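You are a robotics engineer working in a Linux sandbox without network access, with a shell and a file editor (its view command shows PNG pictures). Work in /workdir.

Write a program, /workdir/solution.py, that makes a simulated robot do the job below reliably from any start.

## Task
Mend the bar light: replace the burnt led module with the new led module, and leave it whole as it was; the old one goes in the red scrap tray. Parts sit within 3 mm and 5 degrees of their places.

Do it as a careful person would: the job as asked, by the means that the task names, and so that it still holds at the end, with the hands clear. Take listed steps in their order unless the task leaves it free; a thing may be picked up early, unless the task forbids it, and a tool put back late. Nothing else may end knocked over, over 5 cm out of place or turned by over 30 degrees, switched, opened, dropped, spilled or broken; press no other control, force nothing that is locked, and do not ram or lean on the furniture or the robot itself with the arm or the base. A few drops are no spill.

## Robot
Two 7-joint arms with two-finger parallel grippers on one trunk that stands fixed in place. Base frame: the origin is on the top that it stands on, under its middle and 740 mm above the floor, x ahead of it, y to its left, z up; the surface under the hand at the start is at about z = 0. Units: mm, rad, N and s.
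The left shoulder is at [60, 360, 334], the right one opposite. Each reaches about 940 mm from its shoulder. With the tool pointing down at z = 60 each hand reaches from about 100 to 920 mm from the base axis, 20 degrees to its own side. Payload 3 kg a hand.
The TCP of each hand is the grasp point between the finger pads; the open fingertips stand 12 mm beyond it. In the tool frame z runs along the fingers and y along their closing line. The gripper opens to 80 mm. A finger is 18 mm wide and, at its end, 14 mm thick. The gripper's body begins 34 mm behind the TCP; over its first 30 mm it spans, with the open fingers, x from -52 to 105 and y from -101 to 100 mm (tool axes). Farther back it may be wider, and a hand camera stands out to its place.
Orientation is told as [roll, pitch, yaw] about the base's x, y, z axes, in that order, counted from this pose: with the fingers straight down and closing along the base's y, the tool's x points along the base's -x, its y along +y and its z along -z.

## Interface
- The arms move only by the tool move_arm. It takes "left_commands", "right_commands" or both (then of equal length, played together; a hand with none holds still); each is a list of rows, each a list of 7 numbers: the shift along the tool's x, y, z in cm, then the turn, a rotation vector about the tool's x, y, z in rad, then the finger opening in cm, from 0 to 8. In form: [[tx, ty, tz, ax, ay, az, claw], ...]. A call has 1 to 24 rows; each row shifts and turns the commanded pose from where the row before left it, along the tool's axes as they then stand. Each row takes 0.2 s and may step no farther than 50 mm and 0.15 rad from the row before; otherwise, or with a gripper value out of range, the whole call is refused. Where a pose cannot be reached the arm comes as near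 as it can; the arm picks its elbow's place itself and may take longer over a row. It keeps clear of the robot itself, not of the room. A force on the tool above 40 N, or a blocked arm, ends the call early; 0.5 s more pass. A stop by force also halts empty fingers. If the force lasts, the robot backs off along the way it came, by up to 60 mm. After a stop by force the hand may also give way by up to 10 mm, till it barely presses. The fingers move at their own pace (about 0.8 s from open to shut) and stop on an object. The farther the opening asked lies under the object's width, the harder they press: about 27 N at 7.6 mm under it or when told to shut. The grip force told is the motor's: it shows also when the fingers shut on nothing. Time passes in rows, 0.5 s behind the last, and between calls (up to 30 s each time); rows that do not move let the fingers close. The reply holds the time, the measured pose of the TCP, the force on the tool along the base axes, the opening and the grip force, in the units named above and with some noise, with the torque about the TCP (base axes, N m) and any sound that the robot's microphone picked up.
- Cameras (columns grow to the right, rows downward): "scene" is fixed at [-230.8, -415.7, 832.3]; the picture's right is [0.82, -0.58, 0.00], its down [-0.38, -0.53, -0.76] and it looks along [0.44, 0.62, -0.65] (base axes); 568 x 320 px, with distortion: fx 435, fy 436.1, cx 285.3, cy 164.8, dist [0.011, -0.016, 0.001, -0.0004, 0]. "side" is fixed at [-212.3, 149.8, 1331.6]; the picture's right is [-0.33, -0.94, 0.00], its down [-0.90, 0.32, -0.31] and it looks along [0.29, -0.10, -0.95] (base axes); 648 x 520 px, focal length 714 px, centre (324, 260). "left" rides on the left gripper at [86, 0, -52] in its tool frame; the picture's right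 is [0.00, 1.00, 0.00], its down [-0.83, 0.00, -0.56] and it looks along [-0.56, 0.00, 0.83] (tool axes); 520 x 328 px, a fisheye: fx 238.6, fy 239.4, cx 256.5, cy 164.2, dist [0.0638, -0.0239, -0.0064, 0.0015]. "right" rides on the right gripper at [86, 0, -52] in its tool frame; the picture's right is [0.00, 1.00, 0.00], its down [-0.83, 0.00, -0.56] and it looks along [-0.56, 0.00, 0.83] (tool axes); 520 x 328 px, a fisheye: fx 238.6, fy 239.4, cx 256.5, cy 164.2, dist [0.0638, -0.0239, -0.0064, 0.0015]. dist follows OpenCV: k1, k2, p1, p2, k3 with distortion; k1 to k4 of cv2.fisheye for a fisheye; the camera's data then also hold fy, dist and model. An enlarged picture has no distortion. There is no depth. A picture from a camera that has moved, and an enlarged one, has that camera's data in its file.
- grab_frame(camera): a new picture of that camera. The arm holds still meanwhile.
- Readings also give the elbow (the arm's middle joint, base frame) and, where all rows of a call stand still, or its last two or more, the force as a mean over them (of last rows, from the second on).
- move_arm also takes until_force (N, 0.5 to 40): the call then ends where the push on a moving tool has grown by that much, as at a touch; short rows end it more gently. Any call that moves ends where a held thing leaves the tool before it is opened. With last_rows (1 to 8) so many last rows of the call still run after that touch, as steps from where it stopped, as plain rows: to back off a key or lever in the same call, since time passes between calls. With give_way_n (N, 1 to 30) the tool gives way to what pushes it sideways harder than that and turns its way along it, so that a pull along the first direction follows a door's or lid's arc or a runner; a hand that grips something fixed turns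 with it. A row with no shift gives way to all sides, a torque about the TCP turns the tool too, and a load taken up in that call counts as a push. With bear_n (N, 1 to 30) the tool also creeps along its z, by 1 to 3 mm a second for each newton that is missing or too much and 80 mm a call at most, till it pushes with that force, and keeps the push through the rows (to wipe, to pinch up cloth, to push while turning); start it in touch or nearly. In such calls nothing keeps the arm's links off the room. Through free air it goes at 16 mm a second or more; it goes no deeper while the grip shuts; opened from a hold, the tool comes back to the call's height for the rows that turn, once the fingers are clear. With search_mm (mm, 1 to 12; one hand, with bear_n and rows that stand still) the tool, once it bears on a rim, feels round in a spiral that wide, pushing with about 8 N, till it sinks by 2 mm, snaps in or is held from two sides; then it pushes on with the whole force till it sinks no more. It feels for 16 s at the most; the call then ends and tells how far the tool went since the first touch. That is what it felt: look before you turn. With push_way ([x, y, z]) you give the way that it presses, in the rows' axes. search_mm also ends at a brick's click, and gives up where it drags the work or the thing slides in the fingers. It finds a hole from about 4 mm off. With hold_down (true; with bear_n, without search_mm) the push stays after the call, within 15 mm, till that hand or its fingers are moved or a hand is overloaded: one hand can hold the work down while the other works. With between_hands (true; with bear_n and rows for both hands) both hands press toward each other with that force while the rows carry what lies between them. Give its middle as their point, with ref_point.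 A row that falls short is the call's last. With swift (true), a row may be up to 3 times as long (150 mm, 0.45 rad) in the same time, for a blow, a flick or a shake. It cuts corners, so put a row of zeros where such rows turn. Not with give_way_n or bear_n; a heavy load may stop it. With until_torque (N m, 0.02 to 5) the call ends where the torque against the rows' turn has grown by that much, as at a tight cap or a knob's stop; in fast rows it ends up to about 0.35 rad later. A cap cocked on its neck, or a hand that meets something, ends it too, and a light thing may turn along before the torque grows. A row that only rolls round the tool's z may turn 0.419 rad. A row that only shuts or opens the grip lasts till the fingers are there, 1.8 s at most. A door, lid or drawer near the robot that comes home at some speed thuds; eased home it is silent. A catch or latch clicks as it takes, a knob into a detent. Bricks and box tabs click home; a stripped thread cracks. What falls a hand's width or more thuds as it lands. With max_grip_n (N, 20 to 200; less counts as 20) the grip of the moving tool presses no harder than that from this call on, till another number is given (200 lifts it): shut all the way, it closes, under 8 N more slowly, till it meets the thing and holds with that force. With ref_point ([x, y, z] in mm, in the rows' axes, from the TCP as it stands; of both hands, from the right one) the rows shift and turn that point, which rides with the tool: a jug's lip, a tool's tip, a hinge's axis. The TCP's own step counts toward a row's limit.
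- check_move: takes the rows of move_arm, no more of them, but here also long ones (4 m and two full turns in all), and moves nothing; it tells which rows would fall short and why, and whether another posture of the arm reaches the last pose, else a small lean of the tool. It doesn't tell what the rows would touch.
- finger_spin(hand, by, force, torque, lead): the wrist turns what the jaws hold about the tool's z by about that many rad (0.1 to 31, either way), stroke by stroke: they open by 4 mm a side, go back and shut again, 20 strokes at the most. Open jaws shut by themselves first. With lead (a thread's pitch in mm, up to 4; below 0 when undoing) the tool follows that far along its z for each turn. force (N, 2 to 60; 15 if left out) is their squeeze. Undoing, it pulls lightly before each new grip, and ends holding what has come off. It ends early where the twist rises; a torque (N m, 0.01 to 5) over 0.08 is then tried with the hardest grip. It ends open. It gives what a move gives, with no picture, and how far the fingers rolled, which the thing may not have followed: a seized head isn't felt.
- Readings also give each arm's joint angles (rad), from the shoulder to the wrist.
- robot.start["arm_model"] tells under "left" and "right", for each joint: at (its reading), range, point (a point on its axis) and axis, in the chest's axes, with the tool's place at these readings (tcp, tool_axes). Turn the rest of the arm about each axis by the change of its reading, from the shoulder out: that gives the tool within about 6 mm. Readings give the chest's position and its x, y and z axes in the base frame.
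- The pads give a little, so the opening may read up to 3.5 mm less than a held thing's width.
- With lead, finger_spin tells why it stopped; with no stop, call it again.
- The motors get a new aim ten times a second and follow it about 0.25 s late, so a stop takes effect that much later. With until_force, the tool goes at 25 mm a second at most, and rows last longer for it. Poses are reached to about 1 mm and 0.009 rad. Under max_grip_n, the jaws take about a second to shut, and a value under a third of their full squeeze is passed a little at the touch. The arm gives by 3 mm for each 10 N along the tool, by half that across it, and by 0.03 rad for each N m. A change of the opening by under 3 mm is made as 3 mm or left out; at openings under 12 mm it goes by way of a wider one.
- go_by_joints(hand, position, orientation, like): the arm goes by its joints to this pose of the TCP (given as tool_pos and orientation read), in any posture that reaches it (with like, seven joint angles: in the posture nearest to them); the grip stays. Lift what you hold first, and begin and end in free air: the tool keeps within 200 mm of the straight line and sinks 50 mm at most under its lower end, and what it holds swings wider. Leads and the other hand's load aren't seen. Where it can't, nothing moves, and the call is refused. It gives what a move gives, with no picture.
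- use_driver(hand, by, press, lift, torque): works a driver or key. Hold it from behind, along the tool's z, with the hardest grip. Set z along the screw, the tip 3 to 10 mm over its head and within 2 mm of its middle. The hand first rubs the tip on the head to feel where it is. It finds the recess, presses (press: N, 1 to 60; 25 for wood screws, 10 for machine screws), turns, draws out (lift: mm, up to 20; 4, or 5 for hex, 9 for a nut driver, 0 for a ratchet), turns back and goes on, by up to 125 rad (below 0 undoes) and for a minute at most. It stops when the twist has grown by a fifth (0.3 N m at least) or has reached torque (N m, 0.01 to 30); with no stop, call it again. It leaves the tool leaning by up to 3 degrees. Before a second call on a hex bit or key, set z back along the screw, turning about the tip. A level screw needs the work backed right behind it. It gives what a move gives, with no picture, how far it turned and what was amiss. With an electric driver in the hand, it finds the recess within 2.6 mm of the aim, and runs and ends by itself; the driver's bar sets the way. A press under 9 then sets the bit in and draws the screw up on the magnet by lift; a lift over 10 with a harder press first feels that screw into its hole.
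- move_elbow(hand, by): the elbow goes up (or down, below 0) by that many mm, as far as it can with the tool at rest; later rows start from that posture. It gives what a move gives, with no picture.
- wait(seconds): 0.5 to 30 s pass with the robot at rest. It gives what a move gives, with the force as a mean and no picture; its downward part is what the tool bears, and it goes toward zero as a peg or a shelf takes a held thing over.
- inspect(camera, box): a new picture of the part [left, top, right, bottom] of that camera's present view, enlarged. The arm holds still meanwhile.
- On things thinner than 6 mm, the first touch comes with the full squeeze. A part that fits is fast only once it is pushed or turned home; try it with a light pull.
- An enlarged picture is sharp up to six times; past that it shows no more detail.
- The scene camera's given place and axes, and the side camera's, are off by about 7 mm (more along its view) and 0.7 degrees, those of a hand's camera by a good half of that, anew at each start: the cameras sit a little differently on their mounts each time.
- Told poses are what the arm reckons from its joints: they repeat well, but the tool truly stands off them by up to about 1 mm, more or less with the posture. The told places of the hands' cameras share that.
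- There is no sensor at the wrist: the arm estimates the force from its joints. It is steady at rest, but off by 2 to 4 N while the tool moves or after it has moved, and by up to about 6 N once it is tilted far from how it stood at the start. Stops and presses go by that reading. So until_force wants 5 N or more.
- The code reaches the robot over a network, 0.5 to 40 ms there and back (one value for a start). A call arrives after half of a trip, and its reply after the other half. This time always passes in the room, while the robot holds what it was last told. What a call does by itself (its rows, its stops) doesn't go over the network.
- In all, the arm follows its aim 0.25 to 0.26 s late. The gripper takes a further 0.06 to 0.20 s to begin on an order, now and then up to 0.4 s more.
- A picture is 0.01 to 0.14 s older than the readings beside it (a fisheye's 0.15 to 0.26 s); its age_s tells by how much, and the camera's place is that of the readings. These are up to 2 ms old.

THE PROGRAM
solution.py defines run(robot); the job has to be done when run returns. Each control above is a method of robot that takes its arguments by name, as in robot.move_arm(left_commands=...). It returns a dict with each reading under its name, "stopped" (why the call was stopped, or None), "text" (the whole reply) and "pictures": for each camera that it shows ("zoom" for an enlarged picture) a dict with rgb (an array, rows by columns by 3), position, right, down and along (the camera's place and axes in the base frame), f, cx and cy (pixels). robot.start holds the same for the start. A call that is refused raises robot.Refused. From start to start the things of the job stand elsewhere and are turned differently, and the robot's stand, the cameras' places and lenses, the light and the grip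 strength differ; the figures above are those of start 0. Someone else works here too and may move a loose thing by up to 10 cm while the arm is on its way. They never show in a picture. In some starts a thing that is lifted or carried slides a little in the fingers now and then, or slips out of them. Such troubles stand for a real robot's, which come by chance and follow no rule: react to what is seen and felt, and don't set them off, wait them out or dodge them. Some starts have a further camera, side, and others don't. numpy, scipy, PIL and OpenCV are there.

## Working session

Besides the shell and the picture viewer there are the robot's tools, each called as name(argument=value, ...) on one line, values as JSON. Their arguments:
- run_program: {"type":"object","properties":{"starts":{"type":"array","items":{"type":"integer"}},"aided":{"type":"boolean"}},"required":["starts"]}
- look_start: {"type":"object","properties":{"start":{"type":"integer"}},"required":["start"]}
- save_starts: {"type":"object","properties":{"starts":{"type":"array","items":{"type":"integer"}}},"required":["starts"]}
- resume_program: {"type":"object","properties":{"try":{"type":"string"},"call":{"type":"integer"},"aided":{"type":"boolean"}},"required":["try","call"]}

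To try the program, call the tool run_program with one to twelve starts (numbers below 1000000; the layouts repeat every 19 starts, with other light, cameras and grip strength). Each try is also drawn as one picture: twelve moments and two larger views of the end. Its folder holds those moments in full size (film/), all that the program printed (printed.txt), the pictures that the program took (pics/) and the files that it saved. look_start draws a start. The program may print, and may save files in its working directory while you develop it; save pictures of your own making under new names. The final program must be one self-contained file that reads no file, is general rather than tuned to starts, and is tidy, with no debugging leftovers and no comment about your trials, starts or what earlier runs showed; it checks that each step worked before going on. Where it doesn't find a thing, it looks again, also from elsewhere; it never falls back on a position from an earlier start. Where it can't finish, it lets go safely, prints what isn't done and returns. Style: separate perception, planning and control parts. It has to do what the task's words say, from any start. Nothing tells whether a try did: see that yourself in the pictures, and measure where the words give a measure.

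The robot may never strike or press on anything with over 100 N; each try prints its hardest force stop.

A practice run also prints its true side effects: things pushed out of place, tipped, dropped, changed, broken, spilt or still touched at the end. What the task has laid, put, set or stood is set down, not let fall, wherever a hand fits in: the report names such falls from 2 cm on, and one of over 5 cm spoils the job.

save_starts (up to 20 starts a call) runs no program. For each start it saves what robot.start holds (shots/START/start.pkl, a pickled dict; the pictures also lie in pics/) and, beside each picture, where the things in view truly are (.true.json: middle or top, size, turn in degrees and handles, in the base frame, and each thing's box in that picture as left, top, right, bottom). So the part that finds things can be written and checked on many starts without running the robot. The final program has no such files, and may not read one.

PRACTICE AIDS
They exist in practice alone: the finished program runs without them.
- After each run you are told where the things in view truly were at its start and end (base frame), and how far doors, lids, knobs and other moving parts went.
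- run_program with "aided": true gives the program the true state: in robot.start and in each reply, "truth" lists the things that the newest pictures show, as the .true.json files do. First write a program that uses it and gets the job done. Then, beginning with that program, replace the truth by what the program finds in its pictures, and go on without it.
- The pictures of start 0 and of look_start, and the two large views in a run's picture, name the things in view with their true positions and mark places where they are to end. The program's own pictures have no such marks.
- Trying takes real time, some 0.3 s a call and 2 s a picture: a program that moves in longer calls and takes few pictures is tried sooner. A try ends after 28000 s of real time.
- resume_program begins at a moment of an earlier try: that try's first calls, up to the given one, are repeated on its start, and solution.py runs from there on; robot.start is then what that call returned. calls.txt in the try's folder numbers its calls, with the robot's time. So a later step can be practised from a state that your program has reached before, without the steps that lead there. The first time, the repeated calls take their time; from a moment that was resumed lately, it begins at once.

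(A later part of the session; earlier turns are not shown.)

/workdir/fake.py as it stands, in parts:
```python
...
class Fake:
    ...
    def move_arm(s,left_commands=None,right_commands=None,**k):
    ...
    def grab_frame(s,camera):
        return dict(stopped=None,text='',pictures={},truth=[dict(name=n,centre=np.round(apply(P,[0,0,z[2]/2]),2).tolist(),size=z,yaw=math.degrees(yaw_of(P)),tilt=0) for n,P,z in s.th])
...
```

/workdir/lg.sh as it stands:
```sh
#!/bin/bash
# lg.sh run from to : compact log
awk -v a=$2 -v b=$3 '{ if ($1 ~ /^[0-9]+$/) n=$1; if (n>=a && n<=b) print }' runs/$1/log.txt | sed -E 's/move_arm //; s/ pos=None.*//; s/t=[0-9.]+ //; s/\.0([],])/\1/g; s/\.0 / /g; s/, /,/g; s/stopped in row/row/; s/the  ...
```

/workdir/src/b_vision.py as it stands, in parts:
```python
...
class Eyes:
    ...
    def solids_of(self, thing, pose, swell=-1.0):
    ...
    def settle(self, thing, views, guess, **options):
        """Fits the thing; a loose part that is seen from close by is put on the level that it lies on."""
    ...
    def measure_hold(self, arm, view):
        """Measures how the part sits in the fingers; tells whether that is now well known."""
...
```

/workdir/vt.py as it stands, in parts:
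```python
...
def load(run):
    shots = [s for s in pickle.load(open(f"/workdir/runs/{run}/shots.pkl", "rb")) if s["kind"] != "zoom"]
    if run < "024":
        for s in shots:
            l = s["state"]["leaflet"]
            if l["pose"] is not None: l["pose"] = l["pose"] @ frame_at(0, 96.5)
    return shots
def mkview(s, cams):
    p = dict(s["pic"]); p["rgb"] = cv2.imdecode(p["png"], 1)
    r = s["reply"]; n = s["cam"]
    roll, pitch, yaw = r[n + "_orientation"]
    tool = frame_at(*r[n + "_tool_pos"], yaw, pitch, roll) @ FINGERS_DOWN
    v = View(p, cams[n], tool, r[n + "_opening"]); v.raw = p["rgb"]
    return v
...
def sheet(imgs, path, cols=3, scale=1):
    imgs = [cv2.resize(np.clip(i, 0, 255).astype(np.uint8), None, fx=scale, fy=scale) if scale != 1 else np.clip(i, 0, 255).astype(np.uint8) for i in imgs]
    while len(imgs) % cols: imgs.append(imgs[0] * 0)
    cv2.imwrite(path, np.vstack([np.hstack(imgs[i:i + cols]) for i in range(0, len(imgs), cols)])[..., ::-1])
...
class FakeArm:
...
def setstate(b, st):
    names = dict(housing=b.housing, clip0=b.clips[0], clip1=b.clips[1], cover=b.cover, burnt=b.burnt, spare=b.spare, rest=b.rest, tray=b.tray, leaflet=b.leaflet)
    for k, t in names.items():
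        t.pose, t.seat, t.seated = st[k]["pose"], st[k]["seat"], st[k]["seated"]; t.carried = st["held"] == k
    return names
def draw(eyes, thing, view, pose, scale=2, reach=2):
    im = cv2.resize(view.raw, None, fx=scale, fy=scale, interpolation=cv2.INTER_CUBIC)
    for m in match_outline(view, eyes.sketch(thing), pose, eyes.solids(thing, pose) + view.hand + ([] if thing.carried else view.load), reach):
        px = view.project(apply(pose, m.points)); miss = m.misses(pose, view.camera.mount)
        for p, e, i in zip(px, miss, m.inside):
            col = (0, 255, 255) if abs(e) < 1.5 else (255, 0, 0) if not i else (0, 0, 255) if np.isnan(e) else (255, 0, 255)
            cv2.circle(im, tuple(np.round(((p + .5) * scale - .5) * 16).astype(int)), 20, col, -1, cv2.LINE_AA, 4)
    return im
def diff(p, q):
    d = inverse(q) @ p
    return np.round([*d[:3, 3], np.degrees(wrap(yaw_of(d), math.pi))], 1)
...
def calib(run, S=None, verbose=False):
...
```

resume_program(try="025_start20", call=224, aided=true)

```text
start 20: the program ran to its end; ended at 354 s after 3 calls; force stops 0; side effects: bl clip1 is still touched; picture: runs/026_start20/film.png
truly, at the start (base frame, mm): bar light housing middle [159.0, -108.0, 26.0], turned -45.0 degrees; led module middle [143.0, 205.0, 17.0], turned -75.0 degrees; glare frame middle [159.0, -108.0, 25.0], turned -45.0 degrees; opal diffuser middle [159.0, -108.0, 36.0], turned -45.0 degrees; end clip middle [85.0, -36.0, 52.0], turned -45.0 degrees; end clip middle [232.0, -181.0, 52.0], turned -45.0 degrees; scrap top [230.0, -390.0, 4.0], turned -90.0 degrees; leaflet middle [447.0, -38.0, 133.0], turned -103.0 degrees; price list book middle [500.0, -510.0, 8.0], turned -94.0 degrees; red scrap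 tray middle [230.0, -390.0, 15.0], turned -90.0 degrees; cream tape roll middle [300.0, -800.0, 24.0], turned -90.0 degrees; black antistatic tote middle [500.0, -880.0, 28.0], turned -85.0 degrees
truly, at the end (base frame, mm): bar light housing middle [161.0, -110.0, 26.0], turned -45.0 degrees; led module middle [161.0, -111.0, 21.0], turned -45.0 degrees; glare frame middle [161.0, -111.0, 25.0], turned -45.0 degrees; opal diffuser middle [161.0, -112.0, 36.0], turned -45.0 degrees; end clip middle [198.0, 74.0, 8.0], turned -45.0 degrees; end clip middle [234.0, -182.0, 53.0], turned -44.0 degrees; burnt led module middle [240.0, -398.0, 9.0], turned -180.0 degrees; scrap top [230.0, -389.0, 4.0], turned -90.0 degrees; red scrap tray middle [230.0, -389.0, 15.0], turned -90.0 degrees; leaflet middle [447.0, -38.0, 133.0], turned -103.0 degrees; cream tape roll middle [300.0, -800.0, 24.0], turned -90.0 degrees; module rest middle [143.0, 205.0, 6.0], turned 15.0 degrees; price list book middle [500.0, -510.0, 8.0], turned -94.0 degrees; boxed spare lens middle [140.0, -925.0, 20.0], turned -84.0 degrees
left [234.2, -181.6, 64.7] 335.9
t: 353.2
left_tool_pos: [234.5, -182.5, 60.3]
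left_orientation: [0.0, -0.009, -0.761]
left_ft_force: [5.8, -1.2, 6.1]
left_mean force: [0.61, 0.9, 6.09]
left_torque: [0.0, 0.05, 0.09]
left_opening: 43.7
left_grasp_force: 26.4
left_joint angles: [0.82, 0.571, 0.415, 2.121, -0.454, 0.527, 0.81]
left_elbow: [195.0, 166.0, 558.9]
left joints allow a turn about the tool's z of: [4.887, -2.094]
the left tool went since the first touch: [0.4, -0.4, 0.1]
[234.5, -182.5, 60.3] [5.7, -1.2, 6.3]
[('bar light housing', [161.0, -110.0, 26.0], -45.0, 0), ('end clip', [198.0, 74.0, 8.0], -45.0, 0), ('end clip', [234.0, -182.0, 53.0], -44.0, 1)]
```

```bash
cd /workdir && cat > solution.py <<'E'
def run(robot):
    s = robot.start
    h = "left" if s["left_tool_pos"][2] < 100 else "right"
    def show(tag, r): print(tag, r["t"], r[h + "_tool_pos"], r[h + "_orientation"], r[h + "_ft_force"], r["stopped"], [l for l in r["text"].splitlines() if "since the first" in l or "heard" in l or "search" in l])
    def truth():
        r = robot.grab_frame(camera=h)
        print([(t["name"][:9], t["centre"], t["yaw"], t["tilt"]) for t in r["truth"] if any(k in t["name"] for k in ("clip", "housing", "led", "glare"))])
    show("start", s); truth()
    import math
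    p = s[h + "_orientation"][1]
    way = [math.sin(-p), 0, math.cos(p)]
    r = robot.move_arm(**{h + "_commands": [[0, 0, 0, 0, 0, 0, 0]] * 5}, bear_n=10)
    show("bear", r); truth()
    if r[h + "_tool_pos"][2] > s[h + "_tool_pos"][2] - 3:
        r = robot.move_arm(**{h + "_commands": [[0, 0, 0, 0, 0, 0, 0]] * 2}, bear_n=10, search_mm=4)
        show("search", r); truth()
E
```

```text
(no output)
```

resume_program(try="025_start28", call=283, aided=true)

```text
start 28: the program ran to its end; ended at 364 s after 5 calls; force stops 0; side effects: bl clip0 is still touched; picture: runs/027_start28/film.png
truly, at the start (base frame, mm): bar light housing middle [125.0, 126.0, 26.0], turned -95.0 degrees; led module middle [241.0, 245.0, 17.0], turned -120.0 degrees; glare frame middle [125.0, 126.0, 25.0], turned -95.0 degrees; opal diffuser middle [125.0, 126.0, 36.0], turned -95.0 degrees; end clip middle [135.0, 228.0, 52.0], turned -95.0 degrees; end clip middle [115.0, 23.0, 52.0], turned -95.0 degrees; scrap top [230.0, -190.0, 4.0], turned -90.0 degrees; black antistatic tote middle [500.0, 540.0, 28.0], turned -91.0 degrees; leaflet middle [473.0, 84.0, 133.0], turned -101.0 degrees; module rest middle [241.0, 245.0, 6.0], turned -30.0 degrees
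truly, at the end (base frame, mm): bar light housing middle [152.0, 129.0, 26.0], turned -95.0 degrees; led module middle [153.0, 129.0, 21.0], turned -95.0 degrees; glare frame middle [153.0, 130.0, 25.0], turned -95.0 degrees; opal diffuser middle [153.0, 130.0, 36.0], turned -95.0 degrees; end clip middle [162.0, 232.0, 53.0], turned -95.0 degrees; end clip middle [143.0, 27.0, 52.0], turned -95.0 degrees; burnt led module middle [230.0, -190.0, 9.0], turned 0.0 degrees; scrap top [230.0, -188.0, 4.0], turned -90.0 degrees; module rest middle [241.0, 245.0, 6.0], turned -30.0 degrees; leaflet middle [473.0, 84.0, 133.0], turned -101.0 degrees; red scrap tray middle [230.0, -188.0, 15.0], turned -90.0 degrees
start 358.8 [163.6, 232.9, 67.0] [-0.007, -0.19, 1.48] [-0.1, -1.2, 2.6] stopped in row 12 (right hand): the force on the tool changed by as much as was asked; the commanded pose now lies on the row's line, as far along as the tool got []
[('bar light', [153.0, 126.0, 26.0], -96.0, 0), ('led modul', [153.0, 126.0, 21.0], -96.0, 0), ('glare fra', [154.0, 127.0, 25.0], -96.0, 0), ('end clip', [163.0, 232.0, 60.0], -95.0, 1), ('end clip', [143.0, 23.0, 52.0], -96.0, 0)]
bear 360.4 [163.7, 233.3, 67.0] [-0.007, -0.192, 1.48] [-0.3, -3.3, 9.3] None []
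[('bar light', [153.0, 126.0, 26.0], -96.0, 0), ('led modul', [153.0, 126.0, 21.0], -96.0, 0), ('glare fra', [154.0, 127.0, 25.0], -96.0, 0), ('end clip', [163.0, 232.0, 60.0], -95.0, 1), ('end clip', [143.0, 23.0, 52.0], -96.0, 0)]
search 364.4 [162.1, 233.1, 60.5] [-0.007, -0.203, 1.478] [-0.6, -2.3, 3.6] stopped in row 2 (right hand): it sank and bears again, or is held from two sides; the commanded pose is now the measured one ['the right tool went since the first touch: [-1.8, 0.0, -6.6]']
[('bar light', [152.0, 129.0, 26.0], -95.0, 0), ('led modul', [153.0, 129.0, 21.0], -95.0, 0), ('glare fra', [153.0, 130.0, 25.0], -95.0, 0), ('end clip', [162.0, 232.0, 53.0], -95.0, 0), ('end clip', [143.0, 27.0, 52.0], -95.0, 0)]
```

resume_program(try="025_start22", call=241, aided=true)

```text
start 22: the program ran to its end; ended at 313 s after 5 calls; force stops 0; side effects: bl clip1 is still touched; picture: runs/028_start22/film.png
truly, at the start (base frame, mm): bar light housing middle [118.0, -89.0, 26.0], turned -95.0 degrees; led module middle [243.0, 271.0, 17.0], turned -64.0 degrees; glare frame middle [118.0, -89.0, 25.0], turned -95.0 degrees; opal diffuser middle [118.0, -89.0, 36.0], turned -95.0 degrees; end clip middle [127.0, 13.0, 52.0], turned -95.0 degrees; end clip middle [110.0, -192.0, 52.0], turned -95.0 degrees; scrap top [230.0, -290.0, 4.0], turned -90.0 degrees; leaflet middle [472.0, -46.0, 133.0], turned -80.0 degrees; price list book middle [500.0, -410.0, 8.0], turned -94.0 degrees; red scrap tray middle [230.0, -290.0, 15.0], turned -90.0 degrees
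truly, at the end (base frame, mm): bar light housing middle [135.0, -90.0, 26.0], turned -95.0 degrees; led module middle [135.0, -90.0, 21.0], turned -95.0 degrees; glare frame middle [135.0, -90.0, 25.0], turned -95.0 degrees; opal diffuser middle [135.0, -90.0, 36.0], turned -95.0 degrees; end clip middle [246.0, 59.0, 8.0], turned -120.0 degrees; end clip middle [126.0, -193.0, 53.0], turned -95.0 degrees; burnt led module middle [231.0, -283.0, 9.0], turned -150.0 degrees; scrap top [230.0, -290.0, 4.0], turned -90.0 degrees; red scrap tray middle [230.0, -290.0, 15.0], turned -90.0 degrees; leaflet middle [472.0, -46.0, 133.0], turned -80.0 degrees; cream tape roll middle [300.0, -700.0, 24.0], turned -90.0 degrees; boxed spare lens middle [140.0, -825.0, 20.0], turned -84.0 degrees; boxed suction cups middle [220.0, -940.0, 17.0], turned -87.0 degrees; black antistatic tote middle [500.0, -780.0, 28.0], turned -85.0 degrees; price list book middle [500.0, -410.0, 8.0], turned -94.0 degrees
start 306.6 [125.4, -195.8, 67.7] [0.002, -0.122, -1.658] [-0.5, 1.0, 2.1] stopped in row 12 (left hand): the force on the tool changed by as much as was asked; the commanded pose now lies on the row's line, as far along as the tool got []
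[('bar light', [135.0, -90.0, 26.0], -95.0, 0), ('led modul', [134.0, -90.0, 21.0], -95.0, 0), ('glare fra', [134.0, -89.0, 25.0], -95.0, 0), ('end clip', [246.0, 59.0, 8.0], -120.0, 0), ('end clip', [126.0, -196.0, 60.0], -95.0, 0), ('burnt led', [231.0, -283.0, 9.0], -150.0, 0)]
bear 308.2 [125.4, -195.9, 67.7] [0.004, -0.122, -1.658] [-0.9, 4.6, 11.5] None []
[('bar light', [135.0, -90.0, 26.0], -95.0, 0), ('led modul', [134.0, -90.0, 21.0], -95.0, 0), ('glare fra', [134.0, -89.0, 25.0], -95.0, 0), ('end clip', [246.0, 59.0, 8.0], -120.0, 0), ('end clip', [126.0, -196.0, 60.0], -95.0, 0), ('burnt led', [231.0, -283.0, 9.0], -150.0, 0)]
search 313.1 [126.1, -192.9, 61.0] [0.004, -0.128, -1.656] [0.8, -2.0, 2.1] stopped in row 2 (left hand): it sank and bears again, or is held from two sides; the commanded pose is now the measured one ['the left tool went since the first touch: [0.6, 2.8, -6.7]']
[('bar light', [135.0, -90.0, 26.0], -95.0, 0), ('led modul', [135.0, -90.0, 21.0], -95.0, 0), ('glare fra', [135.0, -90.0, 25.0], -95.0, 0), ('end clip', [246.0, 59.0, 8.0], -120.0, 0), ('end clip', [126.0, -193.0, 53.0], -95.0, 0), ('burnt led', [231.0, -283.0, 9.0], -150.0, 0)]
```

resume_program(try="024_start19", call=159, aided=true)

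```text
start 19: the program ran to its end; ended at 224 s after 3 calls; force stops 0; side effects: bl led1 is still touched; picture: runs/029_start19/film.png
truly, at the start (base frame, mm): bar light housing middle [241.0, 62.0, 26.0], turned -73.0 degrees; led module middle [218.0, 242.0, 17.0], turned -71.0 degrees; glare frame middle [241.0, 62.0, 25.0], turned -73.0 degrees; opal diffuser middle [241.0, 62.0, 36.0], turned -73.0 degrees; end clip middle [211.0, 160.0, 52.0], turned -73.0 degrees; end clip middle [272.0, -37.0, 52.0], turned -73.0 degrees; scrap top [230.0, -290.0, 4.0], turned -90.0 degrees; leaflet middle [447.0, 95.0, 133.0], turned -93.0 degrees; black antistatic tote middle [500.0, 440.0, 28.0], turned -91.0 degrees; red scrap tray middle [230.0, -290.0, 15.0], turned -90.0 degrees; price list book middle [500.0, -410.0, 8.0], turned -94.0 degrees; module rest middle [218.0, 242.0, 6.0], turned 19.0 degrees
truly, at the end (base frame, mm): bar light housing middle [241.0, 63.0, 26.0], turned -73.0 degrees; led module middle [223.0, 121.0, 21.0], turned -73.0 degrees; led module middle [241.0, 64.0, 21.0], turned -73.0 degrees; led module middle [259.0, 6.0, 21.0], turned -73.0 degrees; glare frame middle [149.0, -1.0, 9.0], turned -60.0 degrees; opal diffuser middle [149.0, -1.0, 20.0], turned -60.0 degrees; end clip middle [306.0, 216.0, 8.0], turned 180.0 degrees; end clip middle [222.0, -132.0, 8.0], turned -75.0 degrees; burnt led module middle [230.0, -283.0, 9.0], turned -150.0 degrees; scrap top [230.0, -290.0, 4.0], turned -90.0 degrees; module rest middle [218.0, 242.0, 6.0], turned 19.0 degrees; leaflet middle [447.0, 95.0, 133.0], turned -93.0 degrees; red scrap tray middle [230.0, -290.0, 15.0], turned -90.0 degrees;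 price list book middle [500.0, 810.0, 8.0], turned -96.0 degrees
start 222.3 [241.9, 63.3, 35.9] [0.0, -0.009, 1.873] [1.4, -1.9, 1.2] stopped in row 12 (right hand): the force on the tool changed by as much as was asked; the commanded pose now lies on the row's line, as far along as the tool got []
[('bar light', [241.0, 62.0, 26.0], -73.0, 0), ('led modul', [224.0, 119.0, 21.0], -73.0, 0), ('led modul', [241.0, 63.0, 26.0], -73.0, 0), ('led modul', [259.0, 5.0, 21.0], -73.0, 0), ('glare fra', [149.0, -1.0, 9.0], -60.0, 0), ('end clip', [306.0, 216.0, 8.0], 180.0, 0), ('end clip', [222.0, -132.0, 8.0], -75.0, 0)]
bear 223.9 [241.8, 63.9, 30.7] [0.0, -0.007, 1.873] [1.6, -3.0, 8.7] None []
[('bar light', [241.0, 63.0, 26.0], -73.0, 0), ('led modul', [223.0, 121.0, 21.0], -73.0, 0), ('led modul', [241.0, 64.0, 21.0], -73.0, 0), ('led modul', [259.0, 6.0, 21.0], -73.0, 0), ('glare fra', [149.0, -1.0, 9.0], -60.0, 0), ('end clip', [306.0, 216.0, 8.0], 180.0, 0), ('end clip', [222.0, -132.0, 8.0], -75.0, 0)]
```

resume_program(try="025_start37", call=201, aided=true)

```text
start 37: the program ran to its end; ended at 276 s after 5 calls; force stops 0; side effects: bl frame is still touched; picture: runs/030_start37/film.png
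truly, at the start (base frame, mm): bar light housing middle [180.0, 36.0, 26.0], turned -72.0 degrees; led module middle [138.0, 233.0, 17.0], turned -85.0 degrees; glare frame middle [180.0, 36.0, 25.0], turned -72.0 degrees; opal diffuser middle [180.0, 36.0, 36.0], turned -72.0 degrees; end clip middle [148.0, 134.0, 52.0], turned -72.0 degrees; end clip middle [212.0, -62.0, 52.0], turned -72.0 degrees; scrap top [177.0, -172.0, 4.0], turned -24.0 degrees; leaflet middle [437.0, -19.0, 133.0], turned -100.0 degrees; black antistatic tote middle [500.0, 440.0, 28.0], turned -91.0 degrees; price list book middle [500.0, -410.0, 8.0], turned -94.0 degrees
truly, at the end (base frame, mm): bar light housing middle [160.0, 56.0, 26.0], turned -71.0 degrees; led module middle [160.0, 56.0, 21.0], turned -72.0 degrees; glare frame middle [160.0, 56.0, 25.0], turned -71.0 degrees; opal diffuser middle [160.0, 56.0, 36.0], turned -71.0 degrees; end clip middle [271.0, 240.0, 8.0], turned -60.0 degrees; end clip middle [283.0, 11.0, 8.0], turned 0.0 degrees; burnt led module middle [176.0, -174.0, 9.0], turned -114.0 degrees; scrap top [177.0, -172.0, 4.0], turned -24.0 degrees; module rest middle [138.0, 233.0, 6.0], turned 5.0 degrees; red scrap tray middle [177.0, -172.0, 15.0], turned -24.0 degrees; leaflet middle [437.0, -19.0, 133.0], turned -100.0 degrees; price list book middle [500.0, 810.0, 8.0], turned -96.0 degrees
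start 270.9 [165.9, 38.8, 48.4] [0.0, -0.059, 1.91] [-2.0, -2.2, 0.7] stopped in row 19 (right hand): the force on the tool changed by as much as was asked; the commanded pose now lies on the row's line, as far along as the tool got []
[('bar light', [160.0, 55.0, 26.0], -72.0, 0), ('led modul', [160.0, 55.0, 21.0], -72.0, 0), ('glare fra', [160.0, 56.0, 43.0], -71.0, 5), ('end clip', [271.0, 240.0, 8.0], -60.0, 0), ('end clip', [283.0, 11.0, 8.0], 0.0, 0)]
bear 272.4 [165.9, 39.1, 48.3] [-0.005, -0.058, 1.909] [-2.5, -4.6, 6.4] None []
[('bar light', [160.0, 56.0, 26.0], -72.0, 0), ('led modul', [160.0, 56.0, 21.0], -72.0, 0), ('glare fra', [160.0, 56.0, 43.0], -71.0, 5), ('end clip', [271.0, 240.0, 8.0], -60.0, 0), ('end clip', [283.0, 11.0, 8.0], 0.0, 0)]
search 275.9 [165.2, 39.8, 32.0] [0.004, 0.003, 1.908] [0.2, -1.6, -1.8] stopped in row 2 (right hand): it sank and bears again, or is held from two sides; the commanded pose is now the measured one ['the right tool went since the first touch: [-0.6, 0.5, -16.3]']
[('bar light', [160.0, 56.0, 26.0], -71.0, 0), ('led modul', [160.0, 56.0, 21.0], -72.0, 0), ('glare fra', [160.0, 56.0, 25.0], -71.0, 0), ('end clip', [271.0, 240.0, 8.0], -60.0, 0), ('end clip', [283.0, 11.0, 8.0], 0.0, 0)]
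```

```bash
cd /workdir && cat > /tmp/t6.py <<'E'
exec(open('/workdir/vt.py').read())
cases=[(a.split(":")[0],int(a.split(":")[1]),a.split(":")[2]) for a in sys.argv[1:]]
tiles=[]; cache={}
for run,n,key in cases:
    if run not in cache: S=load(run); cache[run]=S,calib(run,S)[0]
    S,eyes=cache[run]; b=eyes.bench
    s=[x for x in S if x["n"]==n][0]; st=s["state"]; names=setstate(b,st); v=mkview(s,eyes.cameras); held=st["held"]
    if held:
        arm=FakeArm(s["cam"]); arm.held=names[held]; arm.in_hand=st["in_hand"]; v.load=eyes.solids_of(names[held],v.tool@st["in_hand"],3); eyes.measure_hold(arm,v)
    thing=names[key]
    f=eyes.fit(thing,[v],v.tool@st["in_hand"],IN_FINGERS) if key==held else eyes.settle(thing,[v],thing.pose)
    print(run,n,show(f), diff(f.pose, v.tool@st["in_hand"] if key==held else thing.pose)); tiles.append(draw(eyes,thing,v,f.pose,3)[:,430:1130])
sheet(tiles,"/workdir/v/a.png",3,0.8 if len(tiles)<4 else 0.65)
E
python3 /tmp/t6.py 025_start35:222:housing 025_start35:225:housing 025_start35:267:clip1 025_start29:157:spare 025_start22:202:housing 025_start28:290:housing
```

```text
025_start35 222 hits 68 sup 0.65 wrong 0.00 doubt [0.37 0.55 0.  ] [-1.   1.3  0.   0.4]
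025_start35 225 hits 58 sup 0.59 wrong 0.00 doubt [3.29 0.47 0.  ] [-7.5 -0.6  0.  -0.5]
025_start35 267 hits 23 sup 0.72 wrong 0.18 doubt [0.66 0.27 0.25] [-0.7 -0.6 -0.2  0. ]
025_start29 157 hits 60 sup 0.71 wrong 0.00 doubt [1.57 0.16 0.63] [-0.8  0.4  1.9 -0.1]
025_start22 202 hits 72 sup 0.72 wrong 0.00 doubt [0.41 0.5  0.  ] [-0.   0.4  0.  -0.3]
025_start28 290 hits 78 sup 0.72 wrong 0.00 doubt [0.29 0.44 0.  ] [-0.8 -0.4  0.  -0.1]
```

View /workdir/v/a.png

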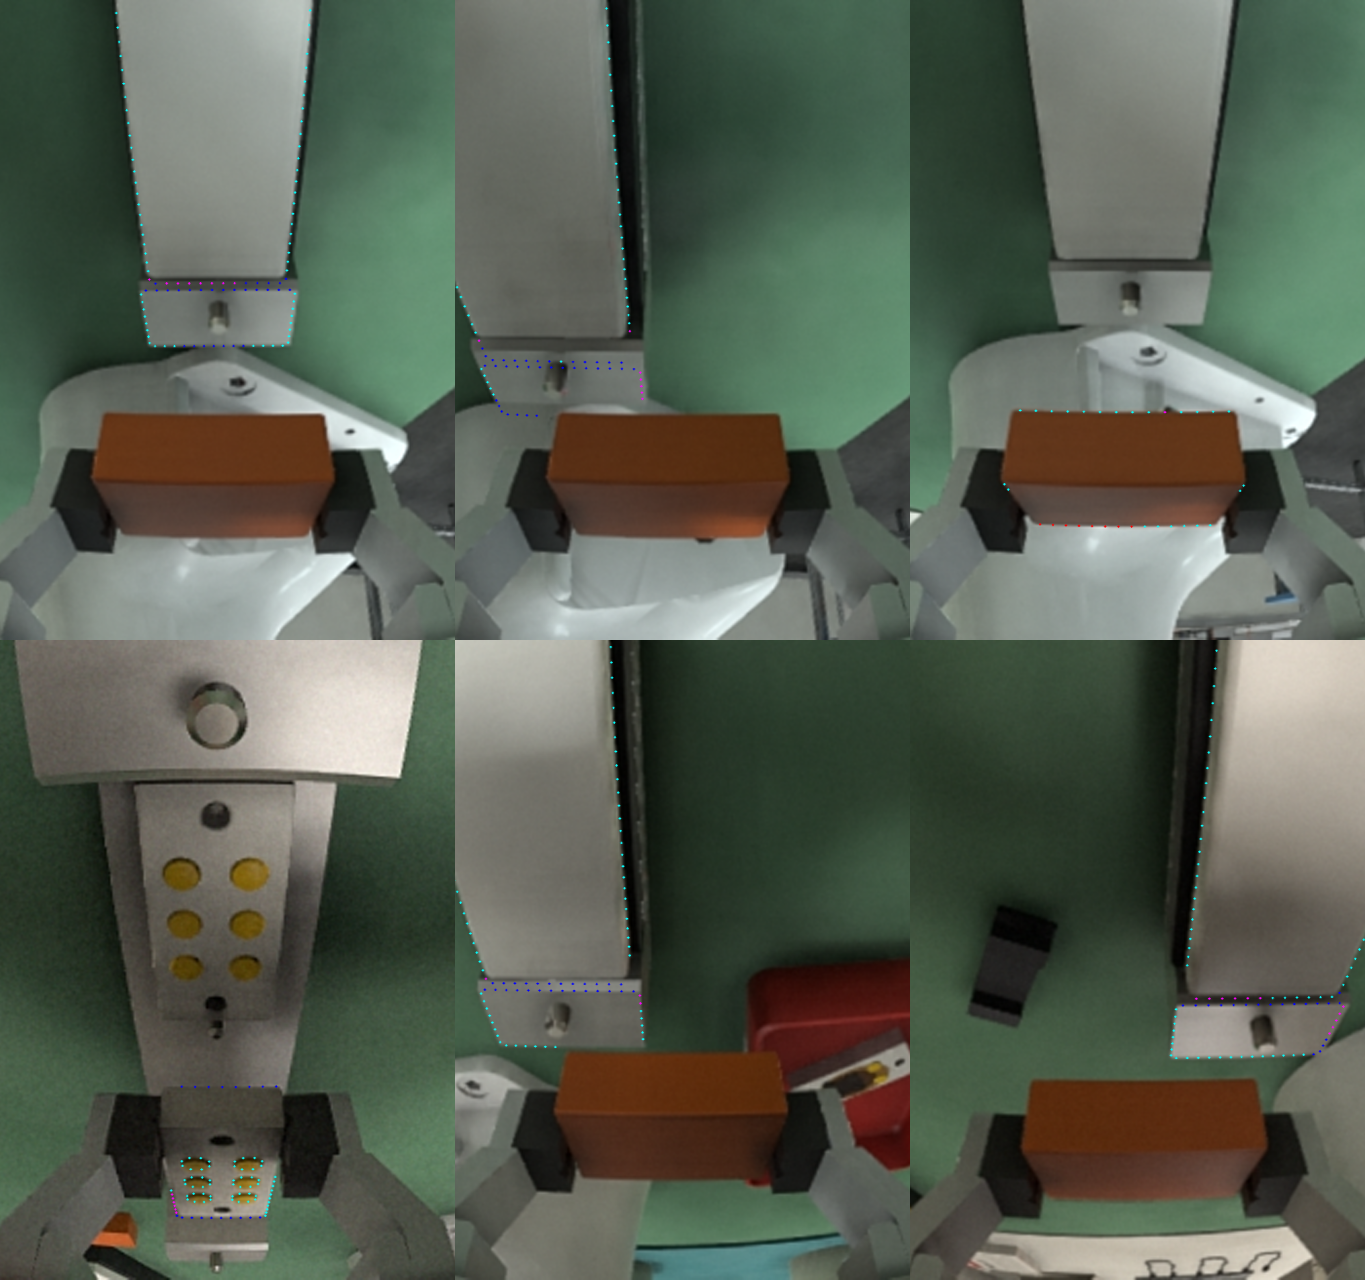

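```bash
cd /workdir && W=200 ./lg.sh 025_start37 130 170 | cut -c1-260; cat fake.py | head -150
```

```text
131 left place/approach/sight/views/go/follow pos=[178.5,-171.2,43.1] o=[-0.001,-0.002,-1.99] F=[-1.2,1.4,-1.3] open=25.3   
132 grab_frame left place/approach/sight/views/look
      bar light [180,36,26] -72 0; led modul [161,93,21] -72 0; led modul [138,233,17] -85 0; led modul [199,-21,21] -72 0; glare fra [343,313,9] -30 0; opal diff [343,312,20] -30 0; end clip [271,240
134 left place/set_down/go/follow pos=[176.8,-171.7,43.2] o=[0.004,0.025,-1.99] F=[-2,1.4,-1] open=25.3   
135 left place/set_down/lower pos=[176.9,-173.1,18.9] o=[0,0.024,-1.996] F=[-2,0.4,3.6] open=25.3   
136 left place/release/set_claw pos=[177,-173.3,18.9] o=[0,0.023,-1.996] F=[-2.5,-0.3,-0.4] open=42.3   
137 left place/back_off/follow pos=[176.6,-171.8,41.7] o=[0,0.023,-1.996] F=[-2.9,0.4,-2.6] open=42.3   
138 grab_frame left place/confirm/look
      bar light [180,36,26] -72 0; led modul [161,93,21] -72 0; led modul [138,233,17] -85 0; led modul [199,-21,21] -72 0; glare fra [343,313,9] -30 0; opal diff [343,312,20] -30 0; end clip [271,240
140 left clear_the_way/park/go/follow pos=[313.3,282.6,304.8] o=[-0.001,0.003,0.105] F=[-1.6,-0.2,-1.8] open=42.3   
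141 left clear_the_way/park/go/follow pos=[300,759.9,401] o=[-0.002,0.002,0.799] F=[0.2,-1.5,-1] open=42.3   
143 left clear_the_way/park/go/follow pos=[300.9,759.2,400.7] o=[0.004,-0.002,0.801] F=[-0.8,-1.2,-0.7] open=42.3   
145 left clear_the_way/park/go/follow pos=[300.9,759.3,400.7] o=[0.004,-0.002,0.801] F=[-0.8,-1.2,-0.8] open=42.3   
147 left clear_the_way/park/go/follow pos=[300.9,759.3,400.7] o=[0.004,-0.002,0.801] F=[-0.7,-1.2,-0.7] open=42.3   
149 left make_room/grip/engage/park/go/follow pos=[300.9,759.2,400.7] o=[0.004,-0.002,0.801] F=[-0.7,-1.3,-0.7] open=42.3   
151 right make_room/grip/go/follow pos=[195.3,79,175.1] o=[-0.005,0.005,1.679] F=[0.4,0.6,0.9] open=59.5   
152 right make_room/grip/go/follow pos=[147.2,138.5,76.1] o=[-0.001,-0.004,1.887] F=[-0.7,-0.6,0.5] open=59.5   
153 grab_frame right make_room/grip/look
      bar light [180,36,26] -72 0; led modul [161,93,21] -72 0; led modul [138,233,17] -85 0; led modul [199,-21,21] -72 0; glare fra [343,313,9] -30 0; opal diff [343,312,20] -30 0; end clip [271,240
154 right make_room/grip/follow pos=[146.2,137.6,71.4] o=[-0.001,-0.004,1.887] F=[-0.1,0.3,0.7] open=59.5   
155 right make_room/grip/lower pos=[145.8,137.7,45] o=[-0.001,-0.004,1.887] F=[-0.7,0.4,1.4] open=59.5   
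156 right make_room/grip/close/set_claw pos=[145.9,137.8,45] o=[-0.001,-0.004,1.887] F=[-0.5,0.3,1.4] open=43.9   
157 right make_room/grip/close/set_claw pos=[145.9,137.8,45] o=[-0.001,-0.004,1.887] F=[-0.6,0.4,1.6] open=43.9   
158 right make_room/follow pos=[125.9,157.6,45] o=[-0.002,0.003,1.89] F=[2.2,-0.9,-0.6] open=43.9   
159 right make_room/back_off/set_claw pos=[125.9,157.6,44.9] o=[-0.002,0.003,1.89] F=[1.4,-1.2,-0.5] open=59.8   
160 right make_room/back_off/follow pos=[126,157.4,76] o=[-0.002,0.003,1.89] F=[0.5,1.4,-2.3] open=59.8   
161 grab_frame right make_room/look
      bar light [160,56,26] -72 0; led modul [141,113,21] -72 0; led modul [138,233,17] -85 0; led modul [179,-1,21] -72 0; glare fra [343,313,9] -30 0; opal diff [343,312,20] -30 0; end clip [271,240
== pick ['right','new module','g-12/3.1/-0.12']
162 right pick/grip/set_claw pos=[125.9,157.4,75.9] o=[-0.002,0.003,1.89] F=[0.5,1.4,-2.3] open=41.9   
164 right pick/grip/go/follow pos=[132.2,223.1,39.9] o=[0.002,-0.121,1.66] F=[-0.7,0.6,-0.7] open=41.9   
165 grab_frame right pick/grip/look
      bar light [160,56,26] -72 0; led modul [141,113,21] -72 0; led modul [138,233,17] -85 0; led modul [179,-1,21] -72 0; glare fra [343,313,9] -30 0; opal diff [343,312,20] -30 0; end clip [271,240
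== pick ['right','new module','g-12/3.1/-0.12']
167 right pick/grip/go/follow pos=[138.4,220.7,52.2] o=[0.002,-0.12,1.651] F=[-1.1,1.1,-2.1] open=41.9   
168 grab_frame right pick/grip/look
      bar light [160,56,26] -72 0; led modul [141,113,21] -72 0; led modul [138,233,17] -85 0; led modul [179,-1,21] -72 0; glare fra [343,313,9] -30 0; opal diff [343,312,20] -30 0; end clip [271,240
169 right pick/grip/follow pos=[138.2,221,48] o=[0.001,-0.12,1.659] F=[-0.6,-0.1,0.1] open=41.9   
170 right pick/grip/lower pos=[138,221.5,27.1] o=[0.002,-0.12,1.662] F=[0.6,0.2,0.8] open=41.9   
"""Offline kinematic stand-in for the robot: checks planner logic on saved or random layouts."""
import sys, json, glob, pickle, math, time, numpy as np
from scipy.spatial.transform import Rotation as Rot
src=''.join(open(f'/workdir/src/{f}.py').read() for f in ('a_model','stub_vision','c_plan','d_control','e_task','dev'))
G={}; exec(compile(src,'solution.py','exec'),G); globals().update({k:G[k] for k in ('frame_at','FINGERS_DOWN','inverse','apply','yaw_of')})
def layout(s):
    th={}
    for f in glob.glob(f'shots/{s}/pics/*.true.json'):
        for t in json.load(open(f))['things']: th[t['name']]=t
    H=th['bar light housing']; sc=th['scrap']; m=th['led module']; L=th['leaflet']
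    return dict(H=(*H['centre'][:2],H['yaw']),T=(*sc.get('top',sc.get('centre'))[:2],sc['yaw']),M=(*m['centre'][:2],m['yaw']),L=(*L['centre'][:2],L['yaw']))
def random_layout(seed):
    rng=np.random.default_rng(seed); U=rng.uniform; sg=G['side_gaps']; pg=G['point_gaps']
    while True:
        lay=dict(H=(U(115,295),U(-110,255),-90+rng.normal()*28),M=(U(95,285),U(100,375),U(-122,-50)),L=(U(378,488),U(-100,155),U(-104,-76)))
        lay['T']=(230,rng.choice([-190,-240,-290,-290,-340,-390]),-90) if U()<.6 else (U(120,230),U(-200,-40),U(-180,180))
        B={k:np.array([lay[k][0],lay[k][1],math.radians(lay[k][2]),*h]) for k,h in dict(H=(119,22),M=(28,13),T=(70,50),L=(210,96.5)).items()}
        ks=list(B)
        if min(sg(B[a],B[b]) for i,a in enumerate(ks) for b in ks[i+1:])<25: continue
        if min(pg(B[k],p)-r for k in 'HMT' for p,r in (((0,0),85),((60,360),112),((60,-360),112)))<0: continue
        return {k:tuple(round(float(x)) for x in v) for k,v in lay.items()}
class Fake:
    class Refused(Exception): pass
    def __init__(s,seed,lay,slot):
        s.start=pickle.load(open(f'shots/{seed}/start.pkl','rb')); s.start.pop('pictures')
        P=lambda k,z=0: frame_at(lay[k][0],lay[k][1],z,math.radians(lay[k][2]))
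        H=P('H')
        s.th=[['bar light housing',H,(238,44,52)],['glare frame',H@frame_at(z=16),(186,44,18)],['end clip',H@frame_at(103,0,44),(32,44,15)],['end clip',H@frame_at(-103,0,44),(32,44,15)],
              ['burnt led module',H@frame_at(60*slot,0,16),(56,26,10)],['led module',P('M',12),(56,26,10)],['red scrap tray',P('T'),(140,100,30)],['leaflet',P('L'),(420,193,265)]]
        s.tool={h:frame_at(*s.start[h+'_tool_pos'])@FINGERS_DOWN for h in('left','right')}; s.open={'left':80,'right':80}; s.held={'left':[],'right':[]}; s.t=0
    def reply(s,text=''):
        r=dict(t=round(s.t,1),stopped=None,text=text)
        for h,T in s.tool.items():
            r[h+'_tool_pos']=np.round(T[:3,3],1).tolist(); r[h+'_orientation']=np.round(Rot.from_matrix((T@FINGERS_DOWN)[:3,:3]).as_euler('xyz'),4).tolist(); r[h+'_opening']=s.open[h]; r[h+'_joint angles']=[0]*7
        return r
    def check_move(s,**k): return dict(text='ok')
    def go_by_joints(s,**k): return s.reply()
    def move_arm(s,left_commands=None,right_commands=None,**k):
        h='left' if left_commands else 'right'
        for r in left_commands or right_commands:
            assert np.linalg.norm(r[:3])<=5 and np.linalg.norm(r[3:6])<=0.15, r
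            D=np.eye(4); D[:3,3]=np.array(r[:3])*10; D[:3,:3]=Rot.from_rotvec(r[3:6]).as_matrix(); s.tool[h]=s.tool[h]@D; s.t+=.2
            if r[6]==0 and not s.held[h]:
                T=s.tool[h]; H=s.th[0]
                c=[t for t in s.th[1:6] if (abs(apply(inverse(t[1]),T[:3,3])-[0,0,15])<[t[2][0]/2,3,4]).all()]
                if c and c[0] is s.th[1] and s.th[2][1][2,3]>40: c=[]
                c=c[:1] if c else [H]+[t for t in s.th[1:6] if abs(apply(inverse(H[1]),t[1][:3,3])[1])<3 and t[1][2,3]>14]
                s.held[h]=[(t,inverse(T)@t[1]) for t in c]; t=c[0]; s.open[h]=t[2][1] if abs(t[1][:3,1]@T[:3,1])>.7 else t[2][0]
            elif r[6]>0:
                for t,_ in s.held[h]: t[1][2,3]=min((0,4,16,44),key=lambda z:abs(z-t[1][2,3]))
                s.held[h]=[]; s.open[h]=r[6]*10
            for t,ih in s.held[h]: t[1]=s.tool[h]@ih
        rows=left_commands or right_commands
        return s.reply('heard: snap' if k.get('until_force')==30 else 'heard: pop' if len(rows)==4 and .03<abs(rows[1][5])<.08 and abs(rows[1][2])<.06 and s.held[h] else '')
    def grab_frame(s,camera):
        return dict(stopped=None,text='',pictures={},truth=[dict(name=n,centre=np.round(apply(P,[0,0,z[2]/2]),2).tolist(),size=z,yaw=math.degrees(yaw_of(P)),tilt=0) for n,P,z in s.th])
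if __name__=='__main__':
    import os
    for a in sys.argv[1:]:
        seed,slot=map(int,(a+':0').split(':')[:2]); lay=layout(seed) if seed<19 else random_layout(seed); slot=slot if seed<19 else seed%3-1; f=Fake(seed%19,lay,slot); print('=====',a,lay)
        os.chdir('/tmp'); G['run'](f); os.chdir('/workdir')
```

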